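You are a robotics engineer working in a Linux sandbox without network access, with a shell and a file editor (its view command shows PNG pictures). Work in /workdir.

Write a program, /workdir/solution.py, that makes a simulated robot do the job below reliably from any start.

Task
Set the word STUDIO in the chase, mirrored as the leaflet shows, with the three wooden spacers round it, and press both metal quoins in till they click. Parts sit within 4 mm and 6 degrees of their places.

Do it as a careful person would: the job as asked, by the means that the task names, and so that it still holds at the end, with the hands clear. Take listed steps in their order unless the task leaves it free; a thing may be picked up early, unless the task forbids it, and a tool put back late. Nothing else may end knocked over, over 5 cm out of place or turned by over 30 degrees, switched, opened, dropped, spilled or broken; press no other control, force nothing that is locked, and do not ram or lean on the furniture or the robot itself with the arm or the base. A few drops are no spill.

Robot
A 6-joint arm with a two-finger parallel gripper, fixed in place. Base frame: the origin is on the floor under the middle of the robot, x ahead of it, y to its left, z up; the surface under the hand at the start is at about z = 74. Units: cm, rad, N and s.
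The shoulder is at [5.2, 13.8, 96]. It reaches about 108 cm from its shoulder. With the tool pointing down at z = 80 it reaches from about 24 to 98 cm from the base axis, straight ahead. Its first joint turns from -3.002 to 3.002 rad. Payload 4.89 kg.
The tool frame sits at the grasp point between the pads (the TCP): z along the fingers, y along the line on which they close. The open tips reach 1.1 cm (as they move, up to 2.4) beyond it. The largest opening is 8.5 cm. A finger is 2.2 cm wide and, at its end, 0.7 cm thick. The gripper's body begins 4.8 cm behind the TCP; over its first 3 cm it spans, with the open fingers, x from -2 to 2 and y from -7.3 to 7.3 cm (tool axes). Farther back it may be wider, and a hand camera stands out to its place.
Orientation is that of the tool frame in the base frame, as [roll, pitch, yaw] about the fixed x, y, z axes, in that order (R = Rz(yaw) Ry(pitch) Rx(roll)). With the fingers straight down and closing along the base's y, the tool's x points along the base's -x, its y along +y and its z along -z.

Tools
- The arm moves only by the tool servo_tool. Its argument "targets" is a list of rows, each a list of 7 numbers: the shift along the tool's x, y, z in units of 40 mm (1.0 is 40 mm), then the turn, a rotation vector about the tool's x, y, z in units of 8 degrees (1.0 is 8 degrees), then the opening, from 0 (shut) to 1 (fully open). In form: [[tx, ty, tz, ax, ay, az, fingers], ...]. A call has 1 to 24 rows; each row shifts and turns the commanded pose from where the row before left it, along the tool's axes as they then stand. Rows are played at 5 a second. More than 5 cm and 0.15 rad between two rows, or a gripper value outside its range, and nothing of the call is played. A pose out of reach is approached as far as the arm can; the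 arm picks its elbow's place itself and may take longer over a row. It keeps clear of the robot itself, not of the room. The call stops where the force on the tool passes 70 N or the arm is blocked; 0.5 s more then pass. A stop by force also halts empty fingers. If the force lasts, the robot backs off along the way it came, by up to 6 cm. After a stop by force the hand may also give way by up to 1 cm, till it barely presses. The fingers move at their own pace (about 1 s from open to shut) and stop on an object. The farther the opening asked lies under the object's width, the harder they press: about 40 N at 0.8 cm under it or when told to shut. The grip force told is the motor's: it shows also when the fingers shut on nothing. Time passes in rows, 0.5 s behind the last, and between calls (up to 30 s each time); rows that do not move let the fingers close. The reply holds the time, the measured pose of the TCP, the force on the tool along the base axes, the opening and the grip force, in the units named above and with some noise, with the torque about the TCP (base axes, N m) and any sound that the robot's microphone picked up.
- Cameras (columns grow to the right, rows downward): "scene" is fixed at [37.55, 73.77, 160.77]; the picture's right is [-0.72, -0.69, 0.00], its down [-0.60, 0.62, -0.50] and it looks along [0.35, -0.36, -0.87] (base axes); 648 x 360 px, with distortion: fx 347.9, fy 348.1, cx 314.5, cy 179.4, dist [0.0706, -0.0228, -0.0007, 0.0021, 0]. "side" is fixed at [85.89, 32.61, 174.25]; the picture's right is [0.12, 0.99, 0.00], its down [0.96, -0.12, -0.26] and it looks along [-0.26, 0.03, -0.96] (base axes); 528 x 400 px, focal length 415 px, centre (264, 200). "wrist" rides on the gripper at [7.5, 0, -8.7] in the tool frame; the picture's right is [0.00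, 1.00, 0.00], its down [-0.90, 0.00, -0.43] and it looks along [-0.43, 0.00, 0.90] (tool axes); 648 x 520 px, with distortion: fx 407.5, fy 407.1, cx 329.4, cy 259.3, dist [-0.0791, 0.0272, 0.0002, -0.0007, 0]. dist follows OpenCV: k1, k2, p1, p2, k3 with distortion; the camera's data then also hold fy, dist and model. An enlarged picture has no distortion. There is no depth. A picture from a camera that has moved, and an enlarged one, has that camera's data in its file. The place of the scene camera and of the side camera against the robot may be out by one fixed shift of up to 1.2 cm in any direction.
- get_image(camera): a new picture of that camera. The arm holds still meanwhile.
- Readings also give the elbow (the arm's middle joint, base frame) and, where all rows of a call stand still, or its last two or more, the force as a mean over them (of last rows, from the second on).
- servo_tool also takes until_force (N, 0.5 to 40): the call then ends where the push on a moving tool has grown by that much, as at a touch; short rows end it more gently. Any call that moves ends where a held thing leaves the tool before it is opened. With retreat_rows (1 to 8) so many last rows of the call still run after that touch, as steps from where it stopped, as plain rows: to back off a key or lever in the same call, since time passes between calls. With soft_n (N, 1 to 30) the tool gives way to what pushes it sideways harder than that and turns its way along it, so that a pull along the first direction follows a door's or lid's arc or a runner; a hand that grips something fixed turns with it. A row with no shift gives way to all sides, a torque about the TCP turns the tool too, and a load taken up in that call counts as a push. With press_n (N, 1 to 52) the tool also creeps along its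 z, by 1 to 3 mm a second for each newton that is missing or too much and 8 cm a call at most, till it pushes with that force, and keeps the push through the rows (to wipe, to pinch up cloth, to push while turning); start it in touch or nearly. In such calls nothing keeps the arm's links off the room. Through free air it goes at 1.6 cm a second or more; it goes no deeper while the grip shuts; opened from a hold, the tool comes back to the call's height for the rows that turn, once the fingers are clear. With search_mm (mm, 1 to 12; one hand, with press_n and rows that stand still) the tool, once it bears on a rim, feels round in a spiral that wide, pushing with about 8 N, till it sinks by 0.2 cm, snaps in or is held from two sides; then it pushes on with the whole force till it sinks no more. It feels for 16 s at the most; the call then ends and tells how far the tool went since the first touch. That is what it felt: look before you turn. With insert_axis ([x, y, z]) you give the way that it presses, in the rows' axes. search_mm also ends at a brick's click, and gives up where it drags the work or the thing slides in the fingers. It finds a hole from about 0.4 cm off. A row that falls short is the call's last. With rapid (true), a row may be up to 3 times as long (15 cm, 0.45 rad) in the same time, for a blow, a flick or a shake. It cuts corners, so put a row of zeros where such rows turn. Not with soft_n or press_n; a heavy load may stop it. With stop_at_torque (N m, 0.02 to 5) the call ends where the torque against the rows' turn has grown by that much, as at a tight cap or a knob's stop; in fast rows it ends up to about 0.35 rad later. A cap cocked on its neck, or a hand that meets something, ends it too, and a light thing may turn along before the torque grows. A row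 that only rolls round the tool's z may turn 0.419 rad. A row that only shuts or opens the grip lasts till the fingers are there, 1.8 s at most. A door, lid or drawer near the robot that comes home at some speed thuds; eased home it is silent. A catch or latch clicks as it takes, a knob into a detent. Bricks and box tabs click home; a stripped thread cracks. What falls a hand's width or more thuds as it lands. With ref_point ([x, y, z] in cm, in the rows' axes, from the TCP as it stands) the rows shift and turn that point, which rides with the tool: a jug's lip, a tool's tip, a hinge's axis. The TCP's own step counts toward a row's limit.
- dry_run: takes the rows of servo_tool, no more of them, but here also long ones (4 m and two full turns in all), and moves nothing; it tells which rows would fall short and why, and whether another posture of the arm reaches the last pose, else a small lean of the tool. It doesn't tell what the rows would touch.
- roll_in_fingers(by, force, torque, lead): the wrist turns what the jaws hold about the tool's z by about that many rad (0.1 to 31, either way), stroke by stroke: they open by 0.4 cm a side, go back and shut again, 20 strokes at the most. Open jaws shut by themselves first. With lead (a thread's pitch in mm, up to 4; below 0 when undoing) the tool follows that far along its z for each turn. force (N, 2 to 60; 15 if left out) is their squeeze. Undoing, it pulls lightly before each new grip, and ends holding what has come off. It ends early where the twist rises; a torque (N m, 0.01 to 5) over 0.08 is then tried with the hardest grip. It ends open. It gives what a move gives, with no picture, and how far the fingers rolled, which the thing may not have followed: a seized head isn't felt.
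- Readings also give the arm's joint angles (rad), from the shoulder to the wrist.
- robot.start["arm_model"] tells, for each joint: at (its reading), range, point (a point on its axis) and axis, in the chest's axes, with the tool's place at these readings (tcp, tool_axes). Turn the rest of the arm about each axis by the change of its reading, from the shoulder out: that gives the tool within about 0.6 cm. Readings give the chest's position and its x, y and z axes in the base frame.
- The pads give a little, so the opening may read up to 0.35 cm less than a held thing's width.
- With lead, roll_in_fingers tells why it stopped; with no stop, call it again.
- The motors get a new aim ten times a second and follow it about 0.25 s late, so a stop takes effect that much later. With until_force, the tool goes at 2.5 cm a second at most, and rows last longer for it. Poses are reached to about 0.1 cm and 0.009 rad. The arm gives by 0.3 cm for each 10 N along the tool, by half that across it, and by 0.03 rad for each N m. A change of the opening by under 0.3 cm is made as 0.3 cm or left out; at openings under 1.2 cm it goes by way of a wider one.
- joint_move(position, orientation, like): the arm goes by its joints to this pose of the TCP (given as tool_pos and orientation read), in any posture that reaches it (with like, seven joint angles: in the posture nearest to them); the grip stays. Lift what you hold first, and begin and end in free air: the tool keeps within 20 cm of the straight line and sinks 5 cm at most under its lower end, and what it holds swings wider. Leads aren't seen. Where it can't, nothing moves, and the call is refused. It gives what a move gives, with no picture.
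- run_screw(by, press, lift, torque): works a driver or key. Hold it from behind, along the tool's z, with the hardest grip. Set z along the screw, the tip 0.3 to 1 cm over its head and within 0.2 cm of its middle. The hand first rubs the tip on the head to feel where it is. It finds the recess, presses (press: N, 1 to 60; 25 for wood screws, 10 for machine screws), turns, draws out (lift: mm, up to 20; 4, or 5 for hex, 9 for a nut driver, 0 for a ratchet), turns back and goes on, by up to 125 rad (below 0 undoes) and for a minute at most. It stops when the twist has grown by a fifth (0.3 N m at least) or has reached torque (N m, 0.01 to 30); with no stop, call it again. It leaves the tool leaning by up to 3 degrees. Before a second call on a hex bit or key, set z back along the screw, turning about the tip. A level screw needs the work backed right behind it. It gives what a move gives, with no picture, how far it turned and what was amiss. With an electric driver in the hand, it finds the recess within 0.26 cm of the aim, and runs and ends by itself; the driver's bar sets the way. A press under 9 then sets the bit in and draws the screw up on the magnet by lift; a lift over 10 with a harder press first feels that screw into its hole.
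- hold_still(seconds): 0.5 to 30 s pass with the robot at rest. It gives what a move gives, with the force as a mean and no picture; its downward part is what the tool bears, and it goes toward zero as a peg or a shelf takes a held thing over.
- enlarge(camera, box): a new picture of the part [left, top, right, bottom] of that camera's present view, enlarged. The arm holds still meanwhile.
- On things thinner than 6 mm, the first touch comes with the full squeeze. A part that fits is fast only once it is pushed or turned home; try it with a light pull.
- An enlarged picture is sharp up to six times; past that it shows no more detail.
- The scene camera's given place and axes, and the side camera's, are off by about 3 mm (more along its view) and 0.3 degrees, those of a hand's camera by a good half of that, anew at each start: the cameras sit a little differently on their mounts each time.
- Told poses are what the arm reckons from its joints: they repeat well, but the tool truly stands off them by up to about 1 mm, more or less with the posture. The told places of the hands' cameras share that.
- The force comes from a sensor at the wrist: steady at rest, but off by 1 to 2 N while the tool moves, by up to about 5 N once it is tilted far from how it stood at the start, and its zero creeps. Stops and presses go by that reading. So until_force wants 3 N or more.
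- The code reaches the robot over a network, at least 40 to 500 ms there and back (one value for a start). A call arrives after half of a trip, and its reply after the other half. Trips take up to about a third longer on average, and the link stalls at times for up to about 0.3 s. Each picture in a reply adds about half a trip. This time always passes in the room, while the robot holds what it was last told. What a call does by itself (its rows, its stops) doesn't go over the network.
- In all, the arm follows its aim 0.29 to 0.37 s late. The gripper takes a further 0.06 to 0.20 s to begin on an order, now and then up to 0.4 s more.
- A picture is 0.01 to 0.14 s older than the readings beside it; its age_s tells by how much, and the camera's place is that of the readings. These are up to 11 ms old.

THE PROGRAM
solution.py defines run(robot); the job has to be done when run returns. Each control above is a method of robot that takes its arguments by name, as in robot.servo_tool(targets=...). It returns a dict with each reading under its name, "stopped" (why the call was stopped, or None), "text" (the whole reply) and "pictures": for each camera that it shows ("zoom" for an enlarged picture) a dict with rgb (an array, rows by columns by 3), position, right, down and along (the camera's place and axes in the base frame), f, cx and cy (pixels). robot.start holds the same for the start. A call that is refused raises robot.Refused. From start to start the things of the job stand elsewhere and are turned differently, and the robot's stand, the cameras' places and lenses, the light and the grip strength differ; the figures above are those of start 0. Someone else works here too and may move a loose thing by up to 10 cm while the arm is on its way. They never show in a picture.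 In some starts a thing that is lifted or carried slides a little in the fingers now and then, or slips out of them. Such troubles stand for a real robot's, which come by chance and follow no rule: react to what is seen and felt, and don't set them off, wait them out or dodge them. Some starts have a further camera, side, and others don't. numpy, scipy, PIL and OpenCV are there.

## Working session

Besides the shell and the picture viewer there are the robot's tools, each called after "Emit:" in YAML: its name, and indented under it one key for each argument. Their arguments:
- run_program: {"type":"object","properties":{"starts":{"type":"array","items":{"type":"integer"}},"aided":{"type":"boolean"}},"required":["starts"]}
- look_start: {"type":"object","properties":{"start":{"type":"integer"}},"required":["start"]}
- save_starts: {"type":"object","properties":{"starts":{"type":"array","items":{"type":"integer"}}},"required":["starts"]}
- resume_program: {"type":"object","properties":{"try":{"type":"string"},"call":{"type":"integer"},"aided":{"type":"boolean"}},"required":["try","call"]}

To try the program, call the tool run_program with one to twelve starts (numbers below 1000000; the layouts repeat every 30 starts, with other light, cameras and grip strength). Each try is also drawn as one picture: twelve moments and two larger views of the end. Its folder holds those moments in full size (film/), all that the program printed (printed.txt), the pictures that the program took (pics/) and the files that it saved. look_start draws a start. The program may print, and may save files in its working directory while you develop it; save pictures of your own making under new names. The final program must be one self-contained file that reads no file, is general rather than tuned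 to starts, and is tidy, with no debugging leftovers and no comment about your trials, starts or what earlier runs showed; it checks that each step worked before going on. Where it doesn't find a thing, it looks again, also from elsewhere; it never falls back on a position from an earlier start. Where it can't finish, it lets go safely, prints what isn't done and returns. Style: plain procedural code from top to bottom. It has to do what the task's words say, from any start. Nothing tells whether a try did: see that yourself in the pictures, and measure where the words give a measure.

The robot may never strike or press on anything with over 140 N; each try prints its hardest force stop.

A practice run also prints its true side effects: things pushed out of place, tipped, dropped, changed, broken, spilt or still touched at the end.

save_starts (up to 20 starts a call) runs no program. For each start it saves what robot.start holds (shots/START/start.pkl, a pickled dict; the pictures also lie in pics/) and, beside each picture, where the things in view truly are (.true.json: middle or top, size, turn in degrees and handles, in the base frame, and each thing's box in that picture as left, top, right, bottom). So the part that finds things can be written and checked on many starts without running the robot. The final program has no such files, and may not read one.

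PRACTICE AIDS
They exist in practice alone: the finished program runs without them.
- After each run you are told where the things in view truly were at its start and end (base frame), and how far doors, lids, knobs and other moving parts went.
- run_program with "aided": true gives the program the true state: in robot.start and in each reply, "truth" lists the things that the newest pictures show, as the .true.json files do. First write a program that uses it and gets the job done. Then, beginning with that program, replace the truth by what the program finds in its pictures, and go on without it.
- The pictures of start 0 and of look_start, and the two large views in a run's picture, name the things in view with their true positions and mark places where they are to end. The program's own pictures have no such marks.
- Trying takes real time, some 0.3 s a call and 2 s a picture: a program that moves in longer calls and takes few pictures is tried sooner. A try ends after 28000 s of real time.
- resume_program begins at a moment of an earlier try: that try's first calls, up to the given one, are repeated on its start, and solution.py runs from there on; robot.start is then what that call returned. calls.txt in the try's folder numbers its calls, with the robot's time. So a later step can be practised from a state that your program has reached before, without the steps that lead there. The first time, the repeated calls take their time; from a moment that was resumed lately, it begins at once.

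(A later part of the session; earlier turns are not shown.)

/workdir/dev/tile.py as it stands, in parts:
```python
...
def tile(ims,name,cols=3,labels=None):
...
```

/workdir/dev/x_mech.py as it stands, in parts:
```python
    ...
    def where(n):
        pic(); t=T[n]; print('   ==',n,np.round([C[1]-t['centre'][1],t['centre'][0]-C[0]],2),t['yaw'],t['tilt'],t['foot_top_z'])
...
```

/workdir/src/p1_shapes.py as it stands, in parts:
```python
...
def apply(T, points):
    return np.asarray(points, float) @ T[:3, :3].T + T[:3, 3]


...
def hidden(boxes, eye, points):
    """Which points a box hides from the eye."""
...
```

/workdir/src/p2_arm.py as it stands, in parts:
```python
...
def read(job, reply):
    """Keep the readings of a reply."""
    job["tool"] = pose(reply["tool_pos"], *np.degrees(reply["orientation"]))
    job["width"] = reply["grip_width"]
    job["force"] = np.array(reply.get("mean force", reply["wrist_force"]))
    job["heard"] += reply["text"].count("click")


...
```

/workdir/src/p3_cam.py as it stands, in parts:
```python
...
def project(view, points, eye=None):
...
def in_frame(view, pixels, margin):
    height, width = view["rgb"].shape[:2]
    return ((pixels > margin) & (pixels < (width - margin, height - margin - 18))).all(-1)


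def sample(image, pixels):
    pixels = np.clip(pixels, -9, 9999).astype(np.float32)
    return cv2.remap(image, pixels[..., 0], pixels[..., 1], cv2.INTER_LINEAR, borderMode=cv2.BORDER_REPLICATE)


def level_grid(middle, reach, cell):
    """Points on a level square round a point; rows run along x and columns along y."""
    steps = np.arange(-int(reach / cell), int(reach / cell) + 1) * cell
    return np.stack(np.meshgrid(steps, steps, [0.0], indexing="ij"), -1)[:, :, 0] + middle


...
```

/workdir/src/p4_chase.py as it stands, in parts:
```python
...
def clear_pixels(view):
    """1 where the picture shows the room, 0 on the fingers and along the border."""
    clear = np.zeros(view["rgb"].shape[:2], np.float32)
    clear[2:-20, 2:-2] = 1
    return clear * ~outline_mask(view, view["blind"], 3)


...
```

```bash
cd /workdir && cat src/p2_arm.py src/p3_cam.py
```

```text
# ---------------------------------------------------------------- the arm and the hand

ARM_LENGTH, ARM_OFFSET, WRIST_OFFSET, HAND_LENGTH = 81.7, 13.4, 10.0, 24.2
ROLL_LIMIT = 2.97


def tip_reach(width):
    """How far the finger tips stand beyond the TCP at an opening."""
    return np.sqrt(5.6 ** 2 - (width / 2 - 0.65) ** 2) - 3.2


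def facing_down(place, heading, lean=0.0):
    """A tool pose with the camera's side towards the heading; a lean above 0 lifts that side."""
    return pose(place, x=180, z=heading) @ pose(y=lean)


def wrist_axes(job, place, along):
    """For a TCP and tool direction: the wrist's middle, the elbow's axis and the axis of the middle wrist joint."""
    wrist = place - HAND_LENGTH * along
    out = (wrist - job["shoulder"])[:2]
    swing = np.arctan2(out[1], out[0]) - np.arcsin(min(1.0, ARM_OFFSET / norm(out)))
    side = np.array([-np.sin(swing), np.cos(swing), 0])
    return wrist, side, unit(np.cross(along, side))


def wrist_roll(job, T):
    ahead = wrist_axes(job, T[:3, 3], T[:3, 2])[2]
    return np.arctan2(ahead @ T[:3, 1], -ahead @ T[:3, 0])


def in_reach(job, T):
    wrist, side, ahead = wrist_axes(job, T[:3, 3], T[:3, 2])
    stretch = norm(wrist - WRIST_OFFSET * ahead - ARM_OFFSET * side - job["shoulder"])
    return (16 < stretch < ARM_LENGTH - 0.6 and norm((wrist - job["shoulder"])[:2]) > 27
            and abs(T[:3, 2] @ side) < 0.85 and abs(wrist_roll(job, T)) < ROLL_LIMIT)


def finger_boxes(T, width):
    """Tip, blade and linkage of one finger, then of the other."""
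    end, y = tip_reach(width), width / 2
    spans = ((-1.1, 1.1, y, y + 0.65, end - 0.6, end), (-1.1, 1.1, y, y + 1.2, end - 3.8, end - 0.6),
             (-2, 2, y, max(y + 3.1, 6.4), -8, end - 3.8))
    return [box(T, np.multiply(span, (1, 1, side, side, 1, 1))) for side in (1, -1) for span in spans]


def body_boxes(job, T):
    """The gripper's body, what is mounted on it, and the wrist."""
    wrist, side, ahead = wrist_axes(job, T[:3, 3], T[:3, 2])
    frame = np.eye(4)
    frame[:3] = np.c_[ahead, side, np.cross(ahead, side), wrist]
    return [box(T, (-2, 2, -4.3, 4.3, -8, -4.8)), box(T, (-4, 4, -4, 4, -30, -8)),
            box(T, (-5.6, -3, -1.6, 1.6, -11.5, -6.8)), box(T, (3, 10, -1.5, 1.5, -12.5, -8)),
            box(frame, (-15, 0, -5, 6, -5, 5)), box(frame, (-15, -5, -20, 0, -5, 5))]


def read(job, reply):
    """Keep the readings of a reply."""
    job["tool"] = pose(reply["tool_pos"], *np.degrees(reply["orientation"]))
    job["width"] = reply["grip_width"]
    job["force"] = np.array(reply.get("mean force", reply["wrist_force"]))
    job["heard"] += reply["text"].count("click")


def way(job, start, goal, step):
    """Poses from start to goal along a straight line, rolling the wrist the way that its joint allows."""
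    roll, last_roll = wrist_roll(job, start), wrist_roll(job, goal)
    count = max(1, int(np.ceil(max(apart(start, goal)[0] / step, abs(last_roll - roll) / 0.13))))
    while True:
        poses = [start]
        for share in np.arange(1, count) / count:
            T = (1 - share) * start + share * goal
            along = unit(T[:3, 2])
            ahead = wrist_axes(job, T[:3, 3], along)[2]
            T[:3, :3] = np.c_[-ahead, np.cross(ahead, along), along]
            poses.append(T @ pose(z=np.degrees(roll + share * (last_roll - roll))))
        poses.append(goal)
        if max(apart(a, b)[1] for a, b in zip(poses, poses[1:])) < 8 or count > 90:
            return poses[1:]
        count += 1 + count // 6


def play(job, poses, **options):
    """Send the tool through the poses. Returns why it stopped early, or None."""
    for first in range(0, len(poses), 24):
        chain = [job["aim"]] + poses[first:first + 24]
        rows = []
        for a, b in zip(chain, chain[1:]):
            step = inv(a) @ b
            turn = Rotation.from_matrix(step[:3, :3]).as_rotvec(degrees=True)
            rows.append([*(step[:3, 3] / 4).tolist(), *(turn / 8).tolist(), float(job["opening"] / OPEN)])
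        reply = job["robot"].servo_tool(targets=rows, **options)
        read(job, reply)
        off, turned = apart(job["tool"], chain[-1])
        led = reply["stopped"] or "soft_n" in options or "press_n" in options
        astray = (off > 0.2 or turned > 1.0) and norm(job["force"]) < 5
        job["aim"] = job["tool"] if led or astray else chain[-1]
        if reply["stopped"]:
            return reply["stopped"]
    return None


def move(job, goal, step=3.0, **options):
    """Go to a pose in a straight line. Returns why the tool stopped early, or None."""
    return play(job, way(job, job["aim"], goal, step), **options)


def feel(job, by, force=4.0, step=0.12):
    """Shift the tool slowly. Returns whether it met something."""
    return bool(move(job, shifted(job["aim"], by), step, until_force=force))


def settle(job, goal):
    """Go to a pose near by and take out what the joints leave over."""
    move(job, goal, 1.0)
    for _ in range(3):
        off, turned = apart(job["tool"], goal)
        if off < 0.06 and turned < 0.35:
            break
        error = inv(job["tool"]) @ goal
        move(job, job["aim"] @ nudge(0.7 * np.r_[error[:3, 3], Rotation.from_matrix(error[:3, :3]).as_rotvec()]))


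def set_fingers(job, width):
    job["opening"] = float(np.clip(width, 0, OPEN))
    play(job, [job["aim"]] * 2)


# ---------------------------------------------------------------- pictures

def as_view(picture):
    eye = np.eye(4)
    eye[:3] = np.c_[picture["right"], picture["down"], picture["along"], picture["position"]]
    return {"rgb": np.asarray(picture["rgb"]), "told": eye, "eye": eye, "blind": [],
            "focal": np.array([picture["f"], picture.get("fy", picture["f"])]),
            "centre": np.array([picture["cx"], picture["cy"]]) - 0.5, "dist": picture.get("dist", np.zeros(5))}


def snap(job):
    """A picture from the wrist camera, with its corrected pose and the fingers that stand in it."""
    view = as_view(job["robot"].get_image(camera="wrist")["pictures"]["wrist"])
    view["eye"] = view["told"] @ job["mount"]
    view["blind"] = finger_boxes(job["tool"], job["width"])
    return view


def project(view, points, eye=None):
    eye = view["eye"] if eye is None else eye
    local = (points - eye[:3, 3]) @ eye[:3, :3]
    depth = np.maximum(local[..., 2], 0.1)
    x, y = local[..., 0] / depth, local[..., 1] / depth
    k1, k2, p1, p2, k3 = view["dist"]
    r2 = np.minimum(x * x + y * y, 1.5)
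    scale = 1 + r2 * (k1 + r2 * (k2 + r2 * k3)) + 2 * (p1 * y + p2 * x).clip(-0.02, 0.02)
    return np.stack([x * scale + p2 * r2, y * scale + p1 * r2], -1) * view["focal"] + view["centre"]


def in_frame(view, pixels, margin):
    height, width = view["rgb"].shape[:2]
    return ((pixels > margin) & (pixels < (width - margin, height - margin - 18))).all(-1)


def sample(image, pixels):
    pixels = np.clip(pixels, -9, 9999).astype(np.float32)
    return cv2.remap(image, pixels[..., 0], pixels[..., 1], cv2.INTER_LINEAR, borderMode=cv2.BORDER_REPLICATE)


def level_grid(middle, reach, cell):
    """Points on a level square round a point; rows run along x and columns along y."""
    steps = np.arange(-int(reach / cell), int(reach / cell) + 1) * cell
    return np.stack(np.meshgrid(steps, steps, [0.0], indexing="ij"), -1)[:, :, 0] + middle


def find_edges(view, pixels, across, radius):
    """For each pixel, the offset along `across` to the likeliest edge within the radius, and its strength."""
    if "tones" not in view:
        red, green, blue = np.log(view["rgb"].astype(np.float32) + 25).transpose(2, 0, 1)
        tones = np.dstack([(red + green + blue) / 3, 1.5 * (red - green), 1.5 * (green - blue)])
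        view["tones"] = cv2.GaussianBlur(tones, (0, 0), 0.7)
    steps = np.arange(-radius - 1.5, radius + 1.6, 0.5)
    line = pixels[:, None] + steps[:, None] * across[:, None]
    along = across[:, None, ::-1] * (1, -1)
    profile = np.mean([sample(view["tones"], line + k * along) for k in (-2, -1, 0, 1, 2)], axis=0)
    slope = norm(profile[:, 4:] - profile[:, :-4], axis=2)
    before, here, after, steps = slope[:, :-2], slope[:, 1:-1], slope[:, 2:], steps[3:-3]
    merit = (here >= before) * (here > after) * here * np.exp(-(steps / radius) ** 2)
    best = np.arange(len(pixels)), merit.argmax(1)
    bend = np.minimum(before[best] - 2 * here[best] + after[best], -1e-6)
    fraction = np.clip(0.25 * (before[best] - after[best]) / bend, -0.25, 0.25)
    return steps[best[1]] + fraction, here[best] * (merit[best] > 0)


def visible_edges(view, edges, T, screens, eye):
    """The edge points of a thing at T that the view shows: their own places, their pixels and their normals."""
    to_eye = apply(inv(T), eye[:3, 3]) - edges[:, :3]
    left, right = (to_eye * edges[:, 6:9]).sum(1) > 0, (to_eye * edges[:, 9:12]).sum(1) > 0
    edges = edges[(left != right) | (left & (edges[:, 12] > 0))]
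    points = apply(T, edges[:, :3])
    pixels = project(view, points, eye)
    along = unit(project(view, apply(T, edges[:, :3] + 0.01 * edges[:, 3:6]), eye) - pixels + 1e-9)
    fingers = [(frame, half + 0.08) for frame, half in view["blind"]]
    seen = in_frame(view, pixels, 6) & ~hidden(fingers + list(screens), eye[:3, 3], points)
    return edges[seen, :3], pixels[seen], along[seen, ::-1] * (1, -1)


def fit_edges(views, edges, T, freedom, radii, axes=None, screens=(), mount_freedom=None):
    """Move a thing from T till its edges lie on those in the views.

    freedom tells how far it may shift along and turn about the given axes (the base's if none).
    With mount_freedom the camera's place on the hand is fitted as well.
    Returns the pose, the share of its edges that the pictures bear out, and the camera's correction.
    """
    pivot = pose(T[:3, 3])
    if axes is not None:
        pivot[:3, :3] = axes[:3, :3]
    local = inv(pivot) @ T
    spread = np.r_[freedom, np.zeros(6) if mount_freedom is None else mount_freedom]
    basis = np.diag(spread)[spread > 0]
    x = np.zeros(len(basis))

    def unpack(values):
        twelve = values @ basis
        return pivot @ nudge(twelve[:6]) @ local, nudge(twelve[6:])

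    def misfit(values, matches):
        thing, mount = unpack(values)
        return np.concatenate([((project(view, apply(thing, points), view["eye"] @ mount) - found) * across).sum(1)
                               for view, points, found, across, _ in matches])

    support = 0.0
    for radius in radii:
        thing, mount = unpack(x)
        matches = []
        for view in views:
            points, pixels, across = visible_edges(view, edges, thing, screens, view["eye"] @ mount)
            if len(points):
                offset, strength = find_edges(view, pixels, across, radius)
                matches.append((view, points, pixels + offset[:, None] * across, across, strength))
        if sum(len(match[1]) for match in matches) < 12:
            return T, 0.0, np.eye(4)
        clarity = np.clip((np.concatenate([match[4] for match in matches]) - 0.025) / 0.08, 0, 1)
        error = misfit(x, matches)
        slopes = np.stack([(misfit(x + 1e-3 * e, matches) - error) / 1e-3 for e in np.eye(len(x))], 1)
        step = np.zeros(len(x))
        for _ in range(6):
            weight = 0.3 * clarity / (1 + ((error + slopes @ step) / (0.3 * radius)) ** 2)
            step = np.linalg.solve(slopes.T @ (slopes * weight[:, None]) + np.eye(len(x)),
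                                   -slopes.T @ (weight * error) - x)
        x = x + step
        support = float(np.mean(clarity * np.exp(-((error + slopes @ step) / 1.2) ** 2)))
    thing, mount = unpack(x)
    return thing, support, mount
```

```bash
cd /workdir && cat src/p4_chase.py dev/x_collect.py dev/tile.py dev/truth.py
```

```text
# ---------------------------------------------------------------- finding the chase

def spot_chase(job, view):
    """The chase's rough pose from its dark frame on the bright plate, and how well that pattern shows."""
    cell, eye = 0.35, view["eye"]
    height = job["table"] + 1.5
    grid = level_grid(eye[:3, 3] + eye[:3, 2] * (height - eye[2, 3]) / eye[2, 2], 60, cell)
    pixels = project(view, grid)
    grey = np.log(sample(view["rgb"], pixels).mean(2, dtype=np.float32) + 10)
    contrast = np.clip(grey - cv2.blur(grey, (21, 21)), -0.25, 0.25) * sample(clear_pixels(view), pixels)
    patch = level_grid(np.zeros(3), 19, cell)
    best = (-1.0, None)
    for turn in range(0, 360, 3):
        x, y, _ = np.moveaxis(apply(pose(z=-turn), patch), -1, 0)
        plate, *walls = [(x > r[0]) & (x < r[1]) & (y > r[2]) & (y < r[3]) for r in (PLATE,) + WALLS]
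        dark = np.any(walls, axis=0)
        pattern = (plate & ~dark) / (plate & ~dark).sum() - dark / dark.sum()
        match = cv2.filter2D(contrast, -1, pattern.astype(np.float32), borderType=cv2.BORDER_CONSTANT)
        if match.max() > best[0]:
            place = grid[np.unravel_index(match.argmax(), match.shape)]
            best = (match.max(), pose((place[0], place[1], job["table"] - PLATE[4]), z=turn))
    return best[1], best[0]


def outline_mask(view, boxes, grow):
    """The pixels that the boxes cover, grown by a margin."""
    mask = np.zeros(view["rgb"].shape[:2], np.uint8)
    for a_box in boxes:
        ends = corners(a_box)
        points = np.vstack([ends, (ends[:, None] + ends).reshape(-1, 3) / 2])
        points = points[(points - view["eye"][:3, 3]) @ view["eye"][:3, 2] > 1]
        if len(points) > 2:
            cv2.fillConvexPoly(mask, cv2.convexHull(project(view, points).round().astype(np.int32)), 1)
    return cv2.dilate(mask, np.ones((2 * grow + 1,) * 2, np.uint8)) > 0


def clear_pixels(view):
    """1 where the picture shows the room, 0 on the fingers and along the border."""
    clear = np.zeros(view["rgb"].shape[:2], np.float32)
    clear[2:-20, 2:-2] = 1
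    return clear * ~outline_mask(view, view["blind"], 3)


def camera_pose(job, point, distance, heading, slant):
    """The tool pose from which the camera sees a point clear of the fingers, slant degrees off the vertical."""
    T = facing_down(point, heading, 14 - slant)
    return T @ pose(-job["camera"][:3, 3] - distance * pose(y=-14)[:3, 2])


def look_from_above(job, point, distance=44.0):
    """A picture of a place on the table, taken from above the height of everything on it."""
    out = point[:2] - job["shoulder"][:2]
    heading = np.degrees(np.arctan2(out[1], out[0])) + 180
    for slant in (14, 5, 22, -5, 30, -15, 38, 46):
        T = camera_pose(job, point, distance / np.cos(np.radians(slant)), heading, slant)
        if in_reach(job, T):
            travel(job, T, OPEN)
            return snap(job)
    return None


def find_chase(job):
    """Find the chase in the scene picture and confirm it from the wrist, else search the table for it."""
    guess = spot_chase(job, as_view(job["robot"].start["pictures"]["scene"]))[0][:3, 3]
    sweep = [apply(pose(job["shoulder"] * (1, 1, 0), z=turn), (out, 0, job["table"]))
             for out in (60, 80, 42) for turn in (20, 0, 40, -20, 60, -40)]
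    for point in [guess] + sweep:
        for _ in range(2):
            view = look_from_above(job, point)
            if view is None:
                break
            rough, match = spot_chase(job, view)
            if match < 0.12:
                break
            T, support, _ = fit_edges([view], CHASE_EDGES, rough, (1, 1, 0.3, 0, 0, 0.05), (6, 4, 3, 2))
            if support > 0.4 and norm(T[:2, 3] - point[:2]) < 8:
                job["chase"] = T
                return view
            point = rough[:3, 3]
    raise Trouble("the chase was not found")


def measure_chase(job):
    """Touch the bed for its height, then fit the chase and the camera's mounting to views from three sides."""
    chase = job["chase"]
    travel(job, chase @ facing_down((0, 0, tip_reach(0) + 4), -90), 0)
    move(job, shifted(job["aim"], -3 * UP))
    if feel(job, -2 * UP) and abs(job["tool"][2, 3] - tip_reach(0) - chase[2, 3]) < 0.8:
        chase[2, 3] = job["tool"][2, 3] - tip_reach(0)
        job["table"] = chase[2, 3] + PLATE[4]
    views = []
    for x, heading, distance, slant in ((-3, 180, 21, 16), (0, -90, 27, 25), (0, -90, 19, 10), (4, 0, 21, 16)):
        T = chase @ camera_pose(job, (x, -1, 0), distance, heading, slant)
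        if in_reach(job, T):
            travel(job, T, OPEN)
            views.append(snap(job))
    chase, support, mount = fit_edges(views, CHASE_EDGES, chase, (1, 1, 0, 0, 0, 0.03), (10, 8, 6, 4, 3, 2, 1.5),
                                      mount_freedom=(0.1, 0.1, 0.15, 0.002, 0.002, 0.002))
    if support < 0.3:
        raise Trouble("the chase could not be measured")
    job["chase"], job["mount"] = chase, job["mount"] @ mount


import pickle
def travel(job,T,opening):
    job['opening']=opening
    z=max(T[2,3],job['aim'][2,3],82)
    a=job['aim'].copy(); a[2,3]=z; b=T.copy(); b[2,3]=z
    P=[]; cur=job['aim']
    for g in (a,b,T):
        if in_reach(job,g) or g is T: P+=way(job,cur,g,4.0); cur=g
    st=play(job,P)
    if st or apart(job['tool'],T)[0]>.3: print('travel off',st,apart(job['tool'],T))
LOG=[]; TR={}; TAG=['chase']
_snap=snap
def snap(job):
    r=job['robot'].get_image(camera='wrist')
    view=as_view(r['pictures']['wrist']); view['eye']=view['told']@job['mount']; view['blind']=finger_boxes(job['tool'],job['width'])
    TR.update({t['name']:t for t in r['truth']})
    LOG.append(dict(view,tag=TAG[0],truth=dict(TR),tool=job['tool']))
    return view
def run(robot):
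    st=robot.start
    job=dict(robot=robot,heard=0,opening=OPEN,table=TABLE,mount=np.eye(4),shoulder=np.array(st['chest position'])+st['arm_model']['point'][0])
    read(job,st); job['aim']=job['tool']; job['camera']=inv(job['tool'])@as_view(st['pictures']['wrist'])['eye']
    TR.update({t['name']:t for t in st['truth']})
    try:
        find_chase(job); print(job['chase'][:3,3])
        TAG[0]='survey'
        for u,v in ((-27,-6),(-27,20),(0,24),(27,20),(27,-6)):
            if look_from_above(job,apply(job['chase'],(u,v,0))) is None: print('no view',u,v)
        TAG[0]='calib'
        measure_chase(job); print(job['chase'][:3,3].round(2),np.degrees(np.arctan2(job['chase'][1,0],job['chase'][0,0])).round(2),job['mount'][:3,3].round(2))
        for n,t in sorted(TR.items(),key=lambda k:k[1]['centre'][1]):
            if n=='leaflet' or n[7:9] in('l ','n '): continue
            t=TR[n]; c=np.array(t['centre']); TAG[0]=n; k=0
            if c[0]>job['chase'][0,3]+19: continue
            base=t['yaw']+(90 if 'long' in n else 0)
            for h in ((0,180,90) if 'quoin' in n else (0,180)):
                T=facing_down(c+(0,0,8.5),base+h)
                if in_reach(job,T) and (k==0 or 'quoin' in n): travel(job,T,OPEN); snap(job); k+=1
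    finally:
        job.pop('robot'); pickle.dump((job,LOG),open('log.pkl','wb'))
import sys,cv2,numpy as np,os
def tile(ims,name,cols=3,labels=None):
    H=max(i.shape[0] for i in ims);W=max(i.shape[1] for i in ims)
    out=np.zeros((H*((len(ims)+cols-1)//cols),W*cols,3),np.uint8)
    for k,i in enumerate(ims):
        if i.ndim==2: i=cv2.cvtColor(i,cv2.COLOR_GRAY2BGR)
        i=i.copy()
        if labels: cv2.putText(i,str(labels[k]),(4,16),0,0.5,(0,255,255),1)
        out[k//cols*H:k//cols*H+i.shape[0],k%cols*W:k%cols*W+i.shape[1]]=i
    cv2.imwrite(name,out)
if __name__=='__main__':
    name,cols,rot=sys.argv[1],int(sys.argv[2]),int(sys.argv[3])
    ims=[cv2.imread(f) for f in sys.argv[4:]]
    if rot: ims=[i[::-1,::-1] for i in ims]
    tile(ims,name,cols,[os.path.basename(f) for f in sys.argv[4:]])
import json,glob,collections
import numpy as np
def truth(s):
    T={}
    for f in sorted(glob.glob(f'/workdir/shots/{s}/pics/*.true.json')):
        j=json.load(open(f))
        for t in j['things']: T[t['name']]=t
    return T
if __name__=='__main__':
    A=collections.defaultdict(list)
    for s in range(30):
        for n,t in truth(s).items(): A[n].append((s,t))
    for n,l in A.items():
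        c=np.array([t['centre'] for s,t in l])
        print(n,len(l),c.min(0),c.max(0),set(tuple(t['size']) for s,t in l),set(t['tilt'] for s,t in l),set(tuple(t['foot_top_z']) for s,t in l), set(k for s,t in l for k in t))
        print('   yaws',[int(t['yaw']) for s,t in l])
```

View /workdir/start0/pics/000_scene.png

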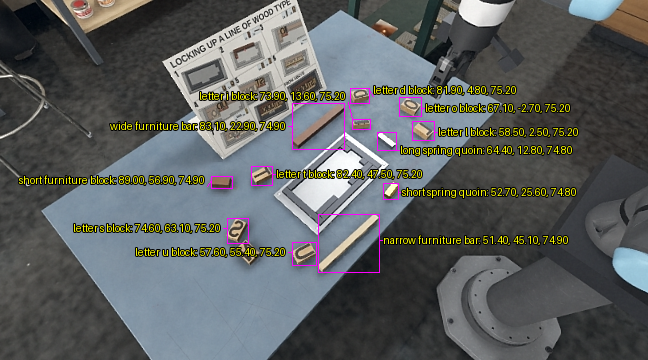

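```bash
cd /workdir && cat > dev/lib.py <<'E'
import glob,pickle,sys,time
sys.path.insert(0,'/workdir/dev')
for f in sorted(glob.glob('/workdir/src/p*.py')): exec(compile(open(f).read(),f,'exec'))
from tile import tile
NAME={'wide furniture bar':'wide bar','narrow furniture bar':'narrow bar','short furniture block':'block','long spring quoin':'long quoin','short spring quoin':'short quoin','leaflet':'leaflet'}
for c in 'OIDUTSLN': NAME[f'letter {c.lower()} block']=c
STARTS=[1,2,4,5,7,10,13,16,19,23,25,27]
def load(s,run='010'):
    job,LOG=pickle.load(open(f'/workdir/runs/{run}_start{s}/log.pkl','rb'))
    for v in LOG: v['eye']=v['told']@job['mount']; v.pop('tones',None)
    return job,LOG
E
cat > dev/t9.py <<'E'
from lib import *
ims=[];lab=[]
for s in (1,7):
    job,LOG=load(s)
    print([v['tag'] for v in LOG])
    for v in LOG:
        if v['tag'] in('chase','survey'): ims.append(v['rgb'][:,:,::-1]); lab.append(f"{s} {v['tag']}")
tile(ims,'/workdir/v/a.png',3,lab)
E
cd dev && python3 t9.py
```

```text
['chase', 'survey', 'survey', 'survey', 'survey', 'survey', 'calib', 'calib', 'calib', 'calib', 'long spring quoin', 'long spring quoin', 'long spring quoin', 'letter o block', 'short spring quoin', 'short spring quoin', 'short spring quoin', 'letter i block', 'narrow furniture bar', 'wide furniture bar', 'short furniture block', 'letter s block', 'letter u block', 'letter t block']
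['chase', 'survey', 'survey', 'survey', 'survey', 'survey', 'calib', 'calib', 'calib', 'calib', 'letter o block', 'long spring quoin', 'long spring quoin', 'long spring quoin', 'letter d block', 'short spring quoin', 'short spring quoin', 'short spring quoin', 'wide furniture bar', 'narrow furniture bar', 'short furniture block', 'letter s block', 'letter u block']
```

View /workdir/v/a.png

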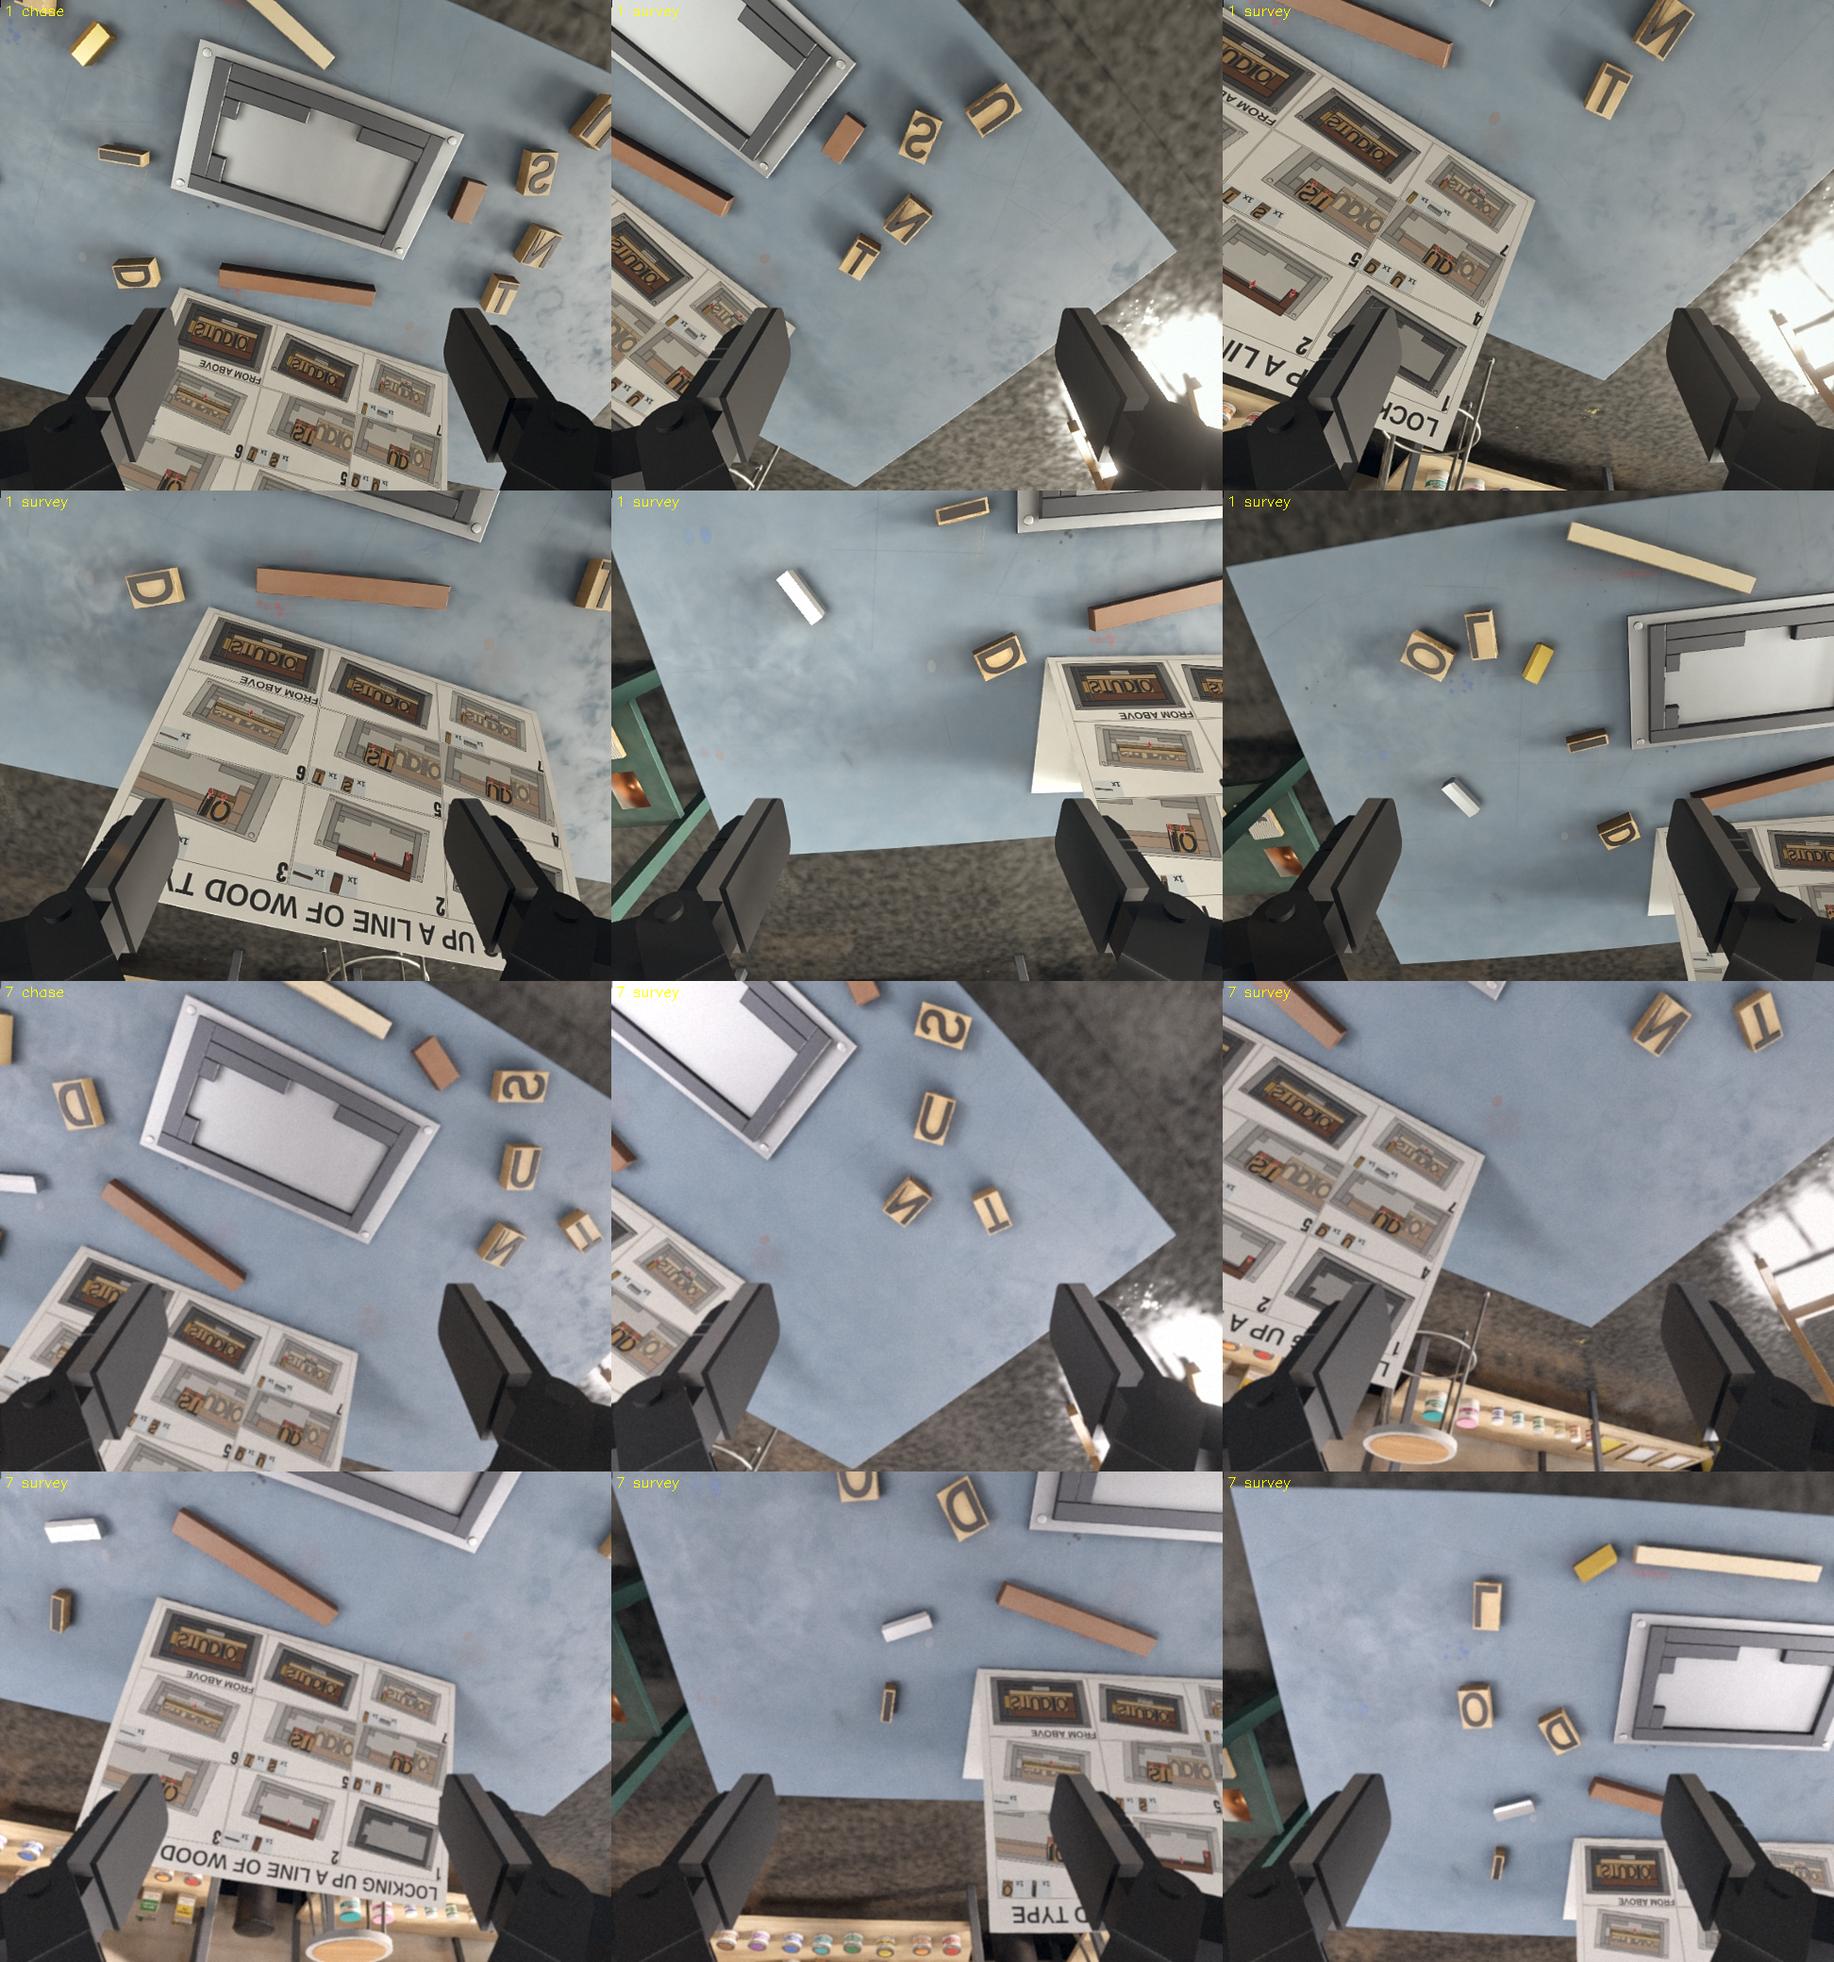

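```bash
cd /workdir/dev && cat > t10.py <<'E'
from lib import *
ims=[];lab=[]
for s in STARTS:
    job,LOG=load(s)
    for n in ('long spring quoin','short spring quoin'):
        k=0
        for v in LOG:
            if v['tag'] in('chase','survey') and n in v['truth'] and k<2:
                c=np.array(v['truth'][n]['centre']); p=project(v,c)
                if in_frame(v,p,30) and not hidden(v['blind'],v['eye'][:3,3],c[None])[0]:
                    ims.append(cv2.resize(cv2.getRectSubPix(v['rgb'],(75,75),tuple(map(float,p))),(150,150))[:,:,::-1]); lab.append(s);k+=1
        for _ in range(2-k): ims.append(np.zeros((150,150,3),np.uint8)); lab.append('')
        k=0
        for v in LOG:
            if v['tag']==n:
                c=np.array(v['truth'][n]['centre']); p=project(v,c)
                ims.append(cv2.getRectSubPix(v['rgb'],(150,150),tuple(map(float,p)))[:,:,::-1]); lab.append(s);k+=1
        for _ in range(3-k): ims.append(np.zeros((150,150,3),np.uint8)); lab.append('')
tile(ims,'/workdir/v/a.png',10,lab)
E
python3 t10.py
```

```text
(no output)
```

View /workdir/v/a.png

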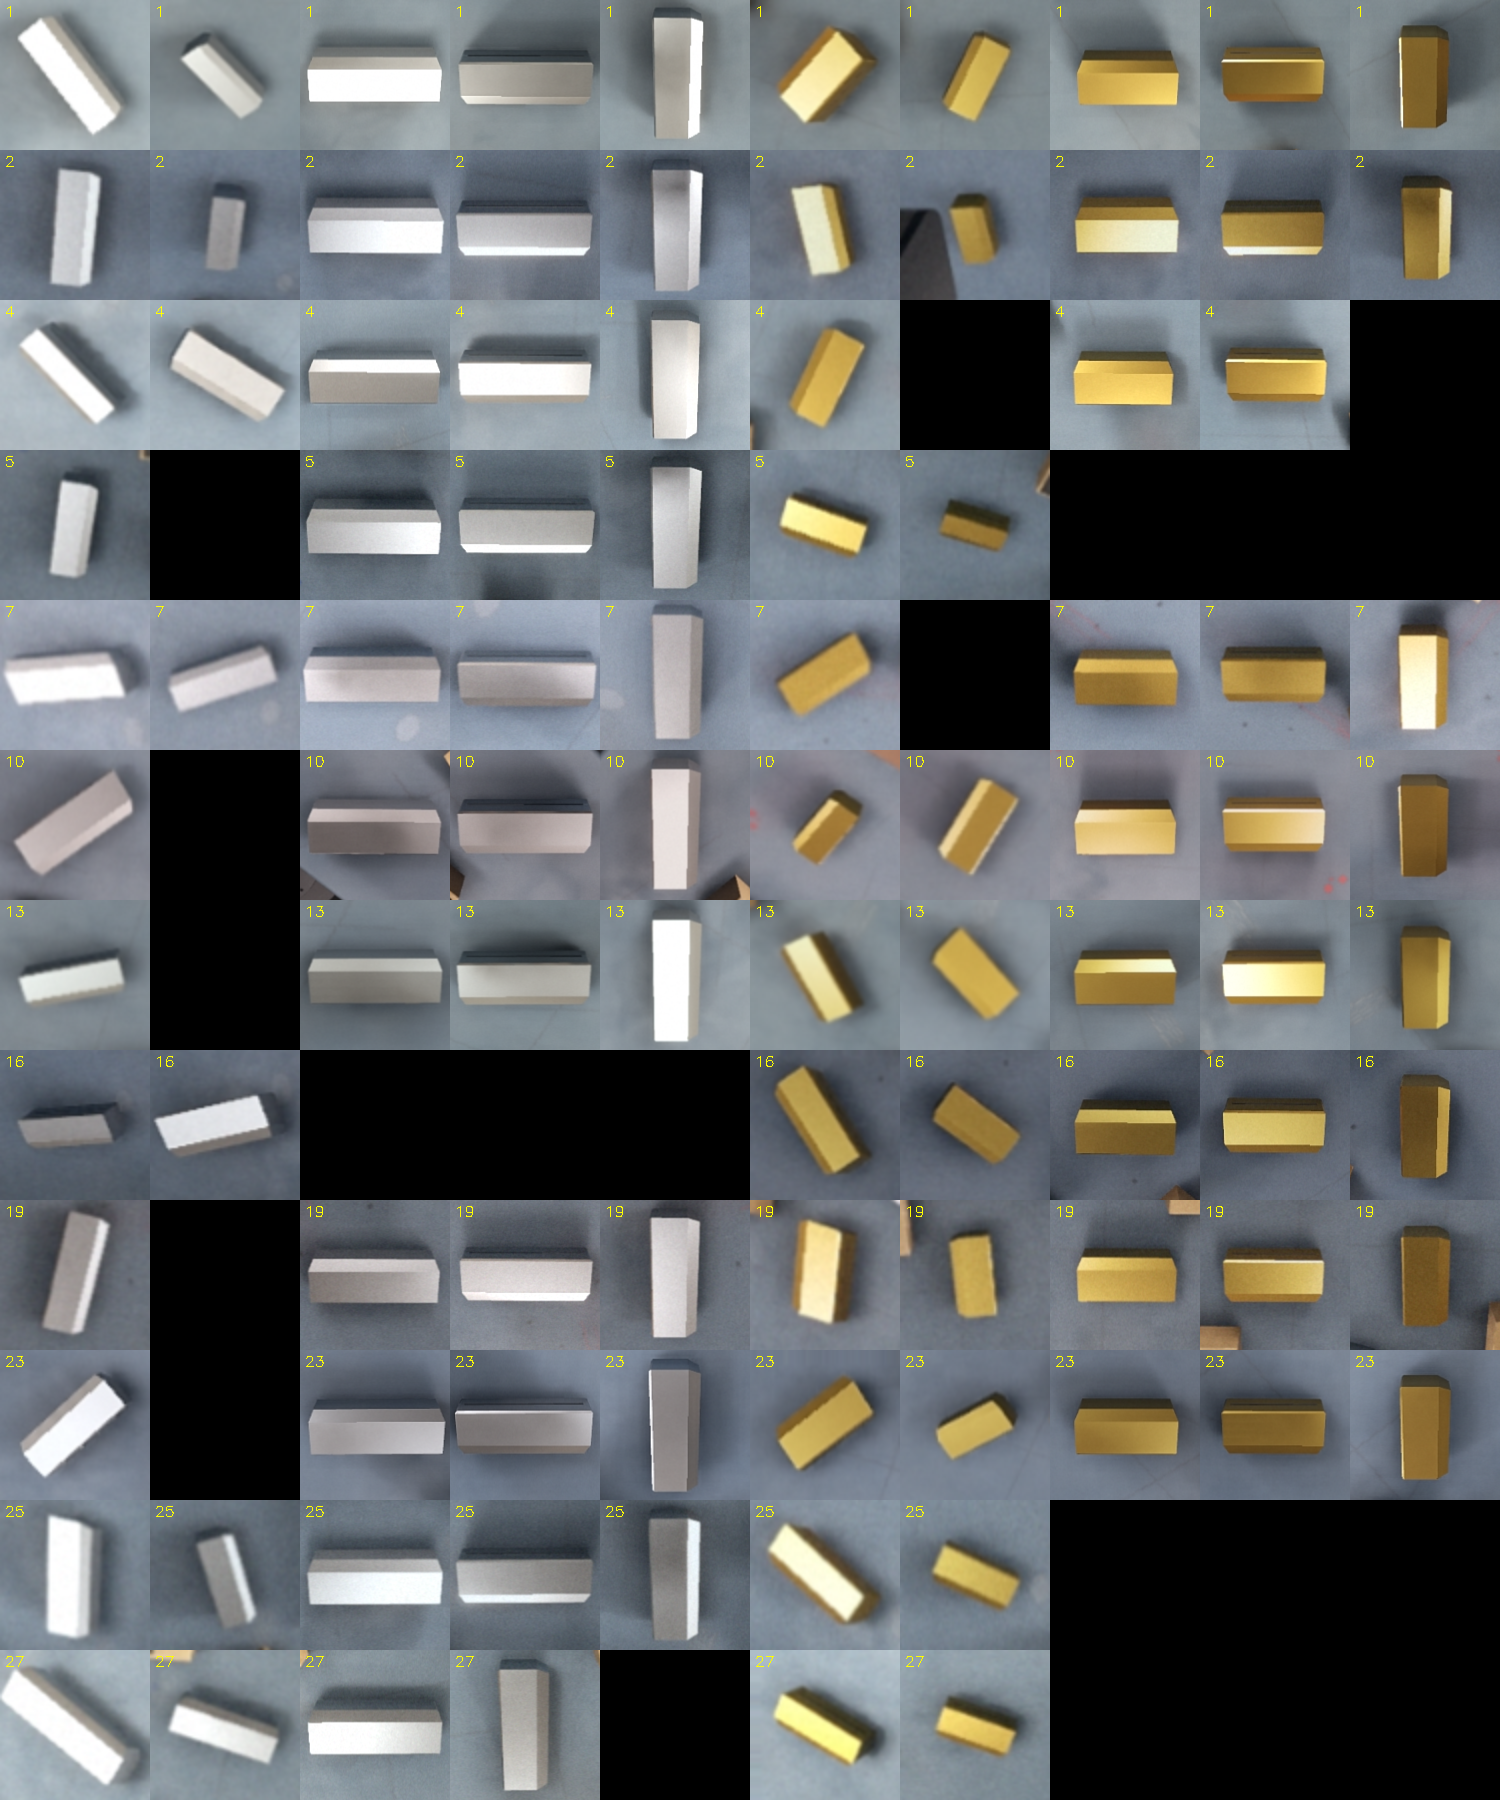

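```bash
cd /workdir/dev && cat > t11.py <<'E'
from lib import *
ims=[];lab=[]
for s in (1,10,13,19):
    job,LOG=load(s)
    v=LOG[0]
    def chroma(v):
        L=np.log(cv2.GaussianBlur(v['rgb'].astype(np.float32),(0,0),1.0)+10); return L
    bed=apply(job['chase'],level_grid(np.zeros(3),4,0.5))
    white=np.median(sample(chroma(v),project(v,bed)).reshape(-1,3),0); print(s,np.exp(white)-10)
    white-=white.mean()
    for v in (LOG[1],LOG[5],LOG[4],LOG[11]):
        L=chroma(v)-white; w=L[...,0]-L[...,2]
        eye=v['eye']; h=76
        grid=level_grid(np.r_[eye[:2,3],h],40,0.2)
        px=project(v,grid); ok=sample(clear_pixels(v),px)>0.9
        W=sample(w,px)
        K=cv2.getStructuringElement(cv2.MORPH_ELLIPSE,(35,35))
        Wb=cv2.blur(W,(3,3))
        bg=cv2.dilate(np.where(ok,cv2.erode(np.where(ok,Wb,9),K),-9),K)
        th=(Wb-bg)*ok
        im=np.dstack([np.clip(-bg*600,0,255)*ok,np.clip(th*1000,0,255),np.clip(th*300,0,255)]).astype(np.uint8)
        ims.append(im); lab.append(f"{s} {np.median(bg[ok]):.2f}")
tile(ims,'/workdir/v/a.png',4,lab)
E
python3 t11.py
```

```text
1 [168.32166 166.9579  160.00316]
10 [185.95918 174.99385 174.81529]
13 [176.7001  178.18451 173.47125]
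19 [167.64246 162.5576  161.89043]
```

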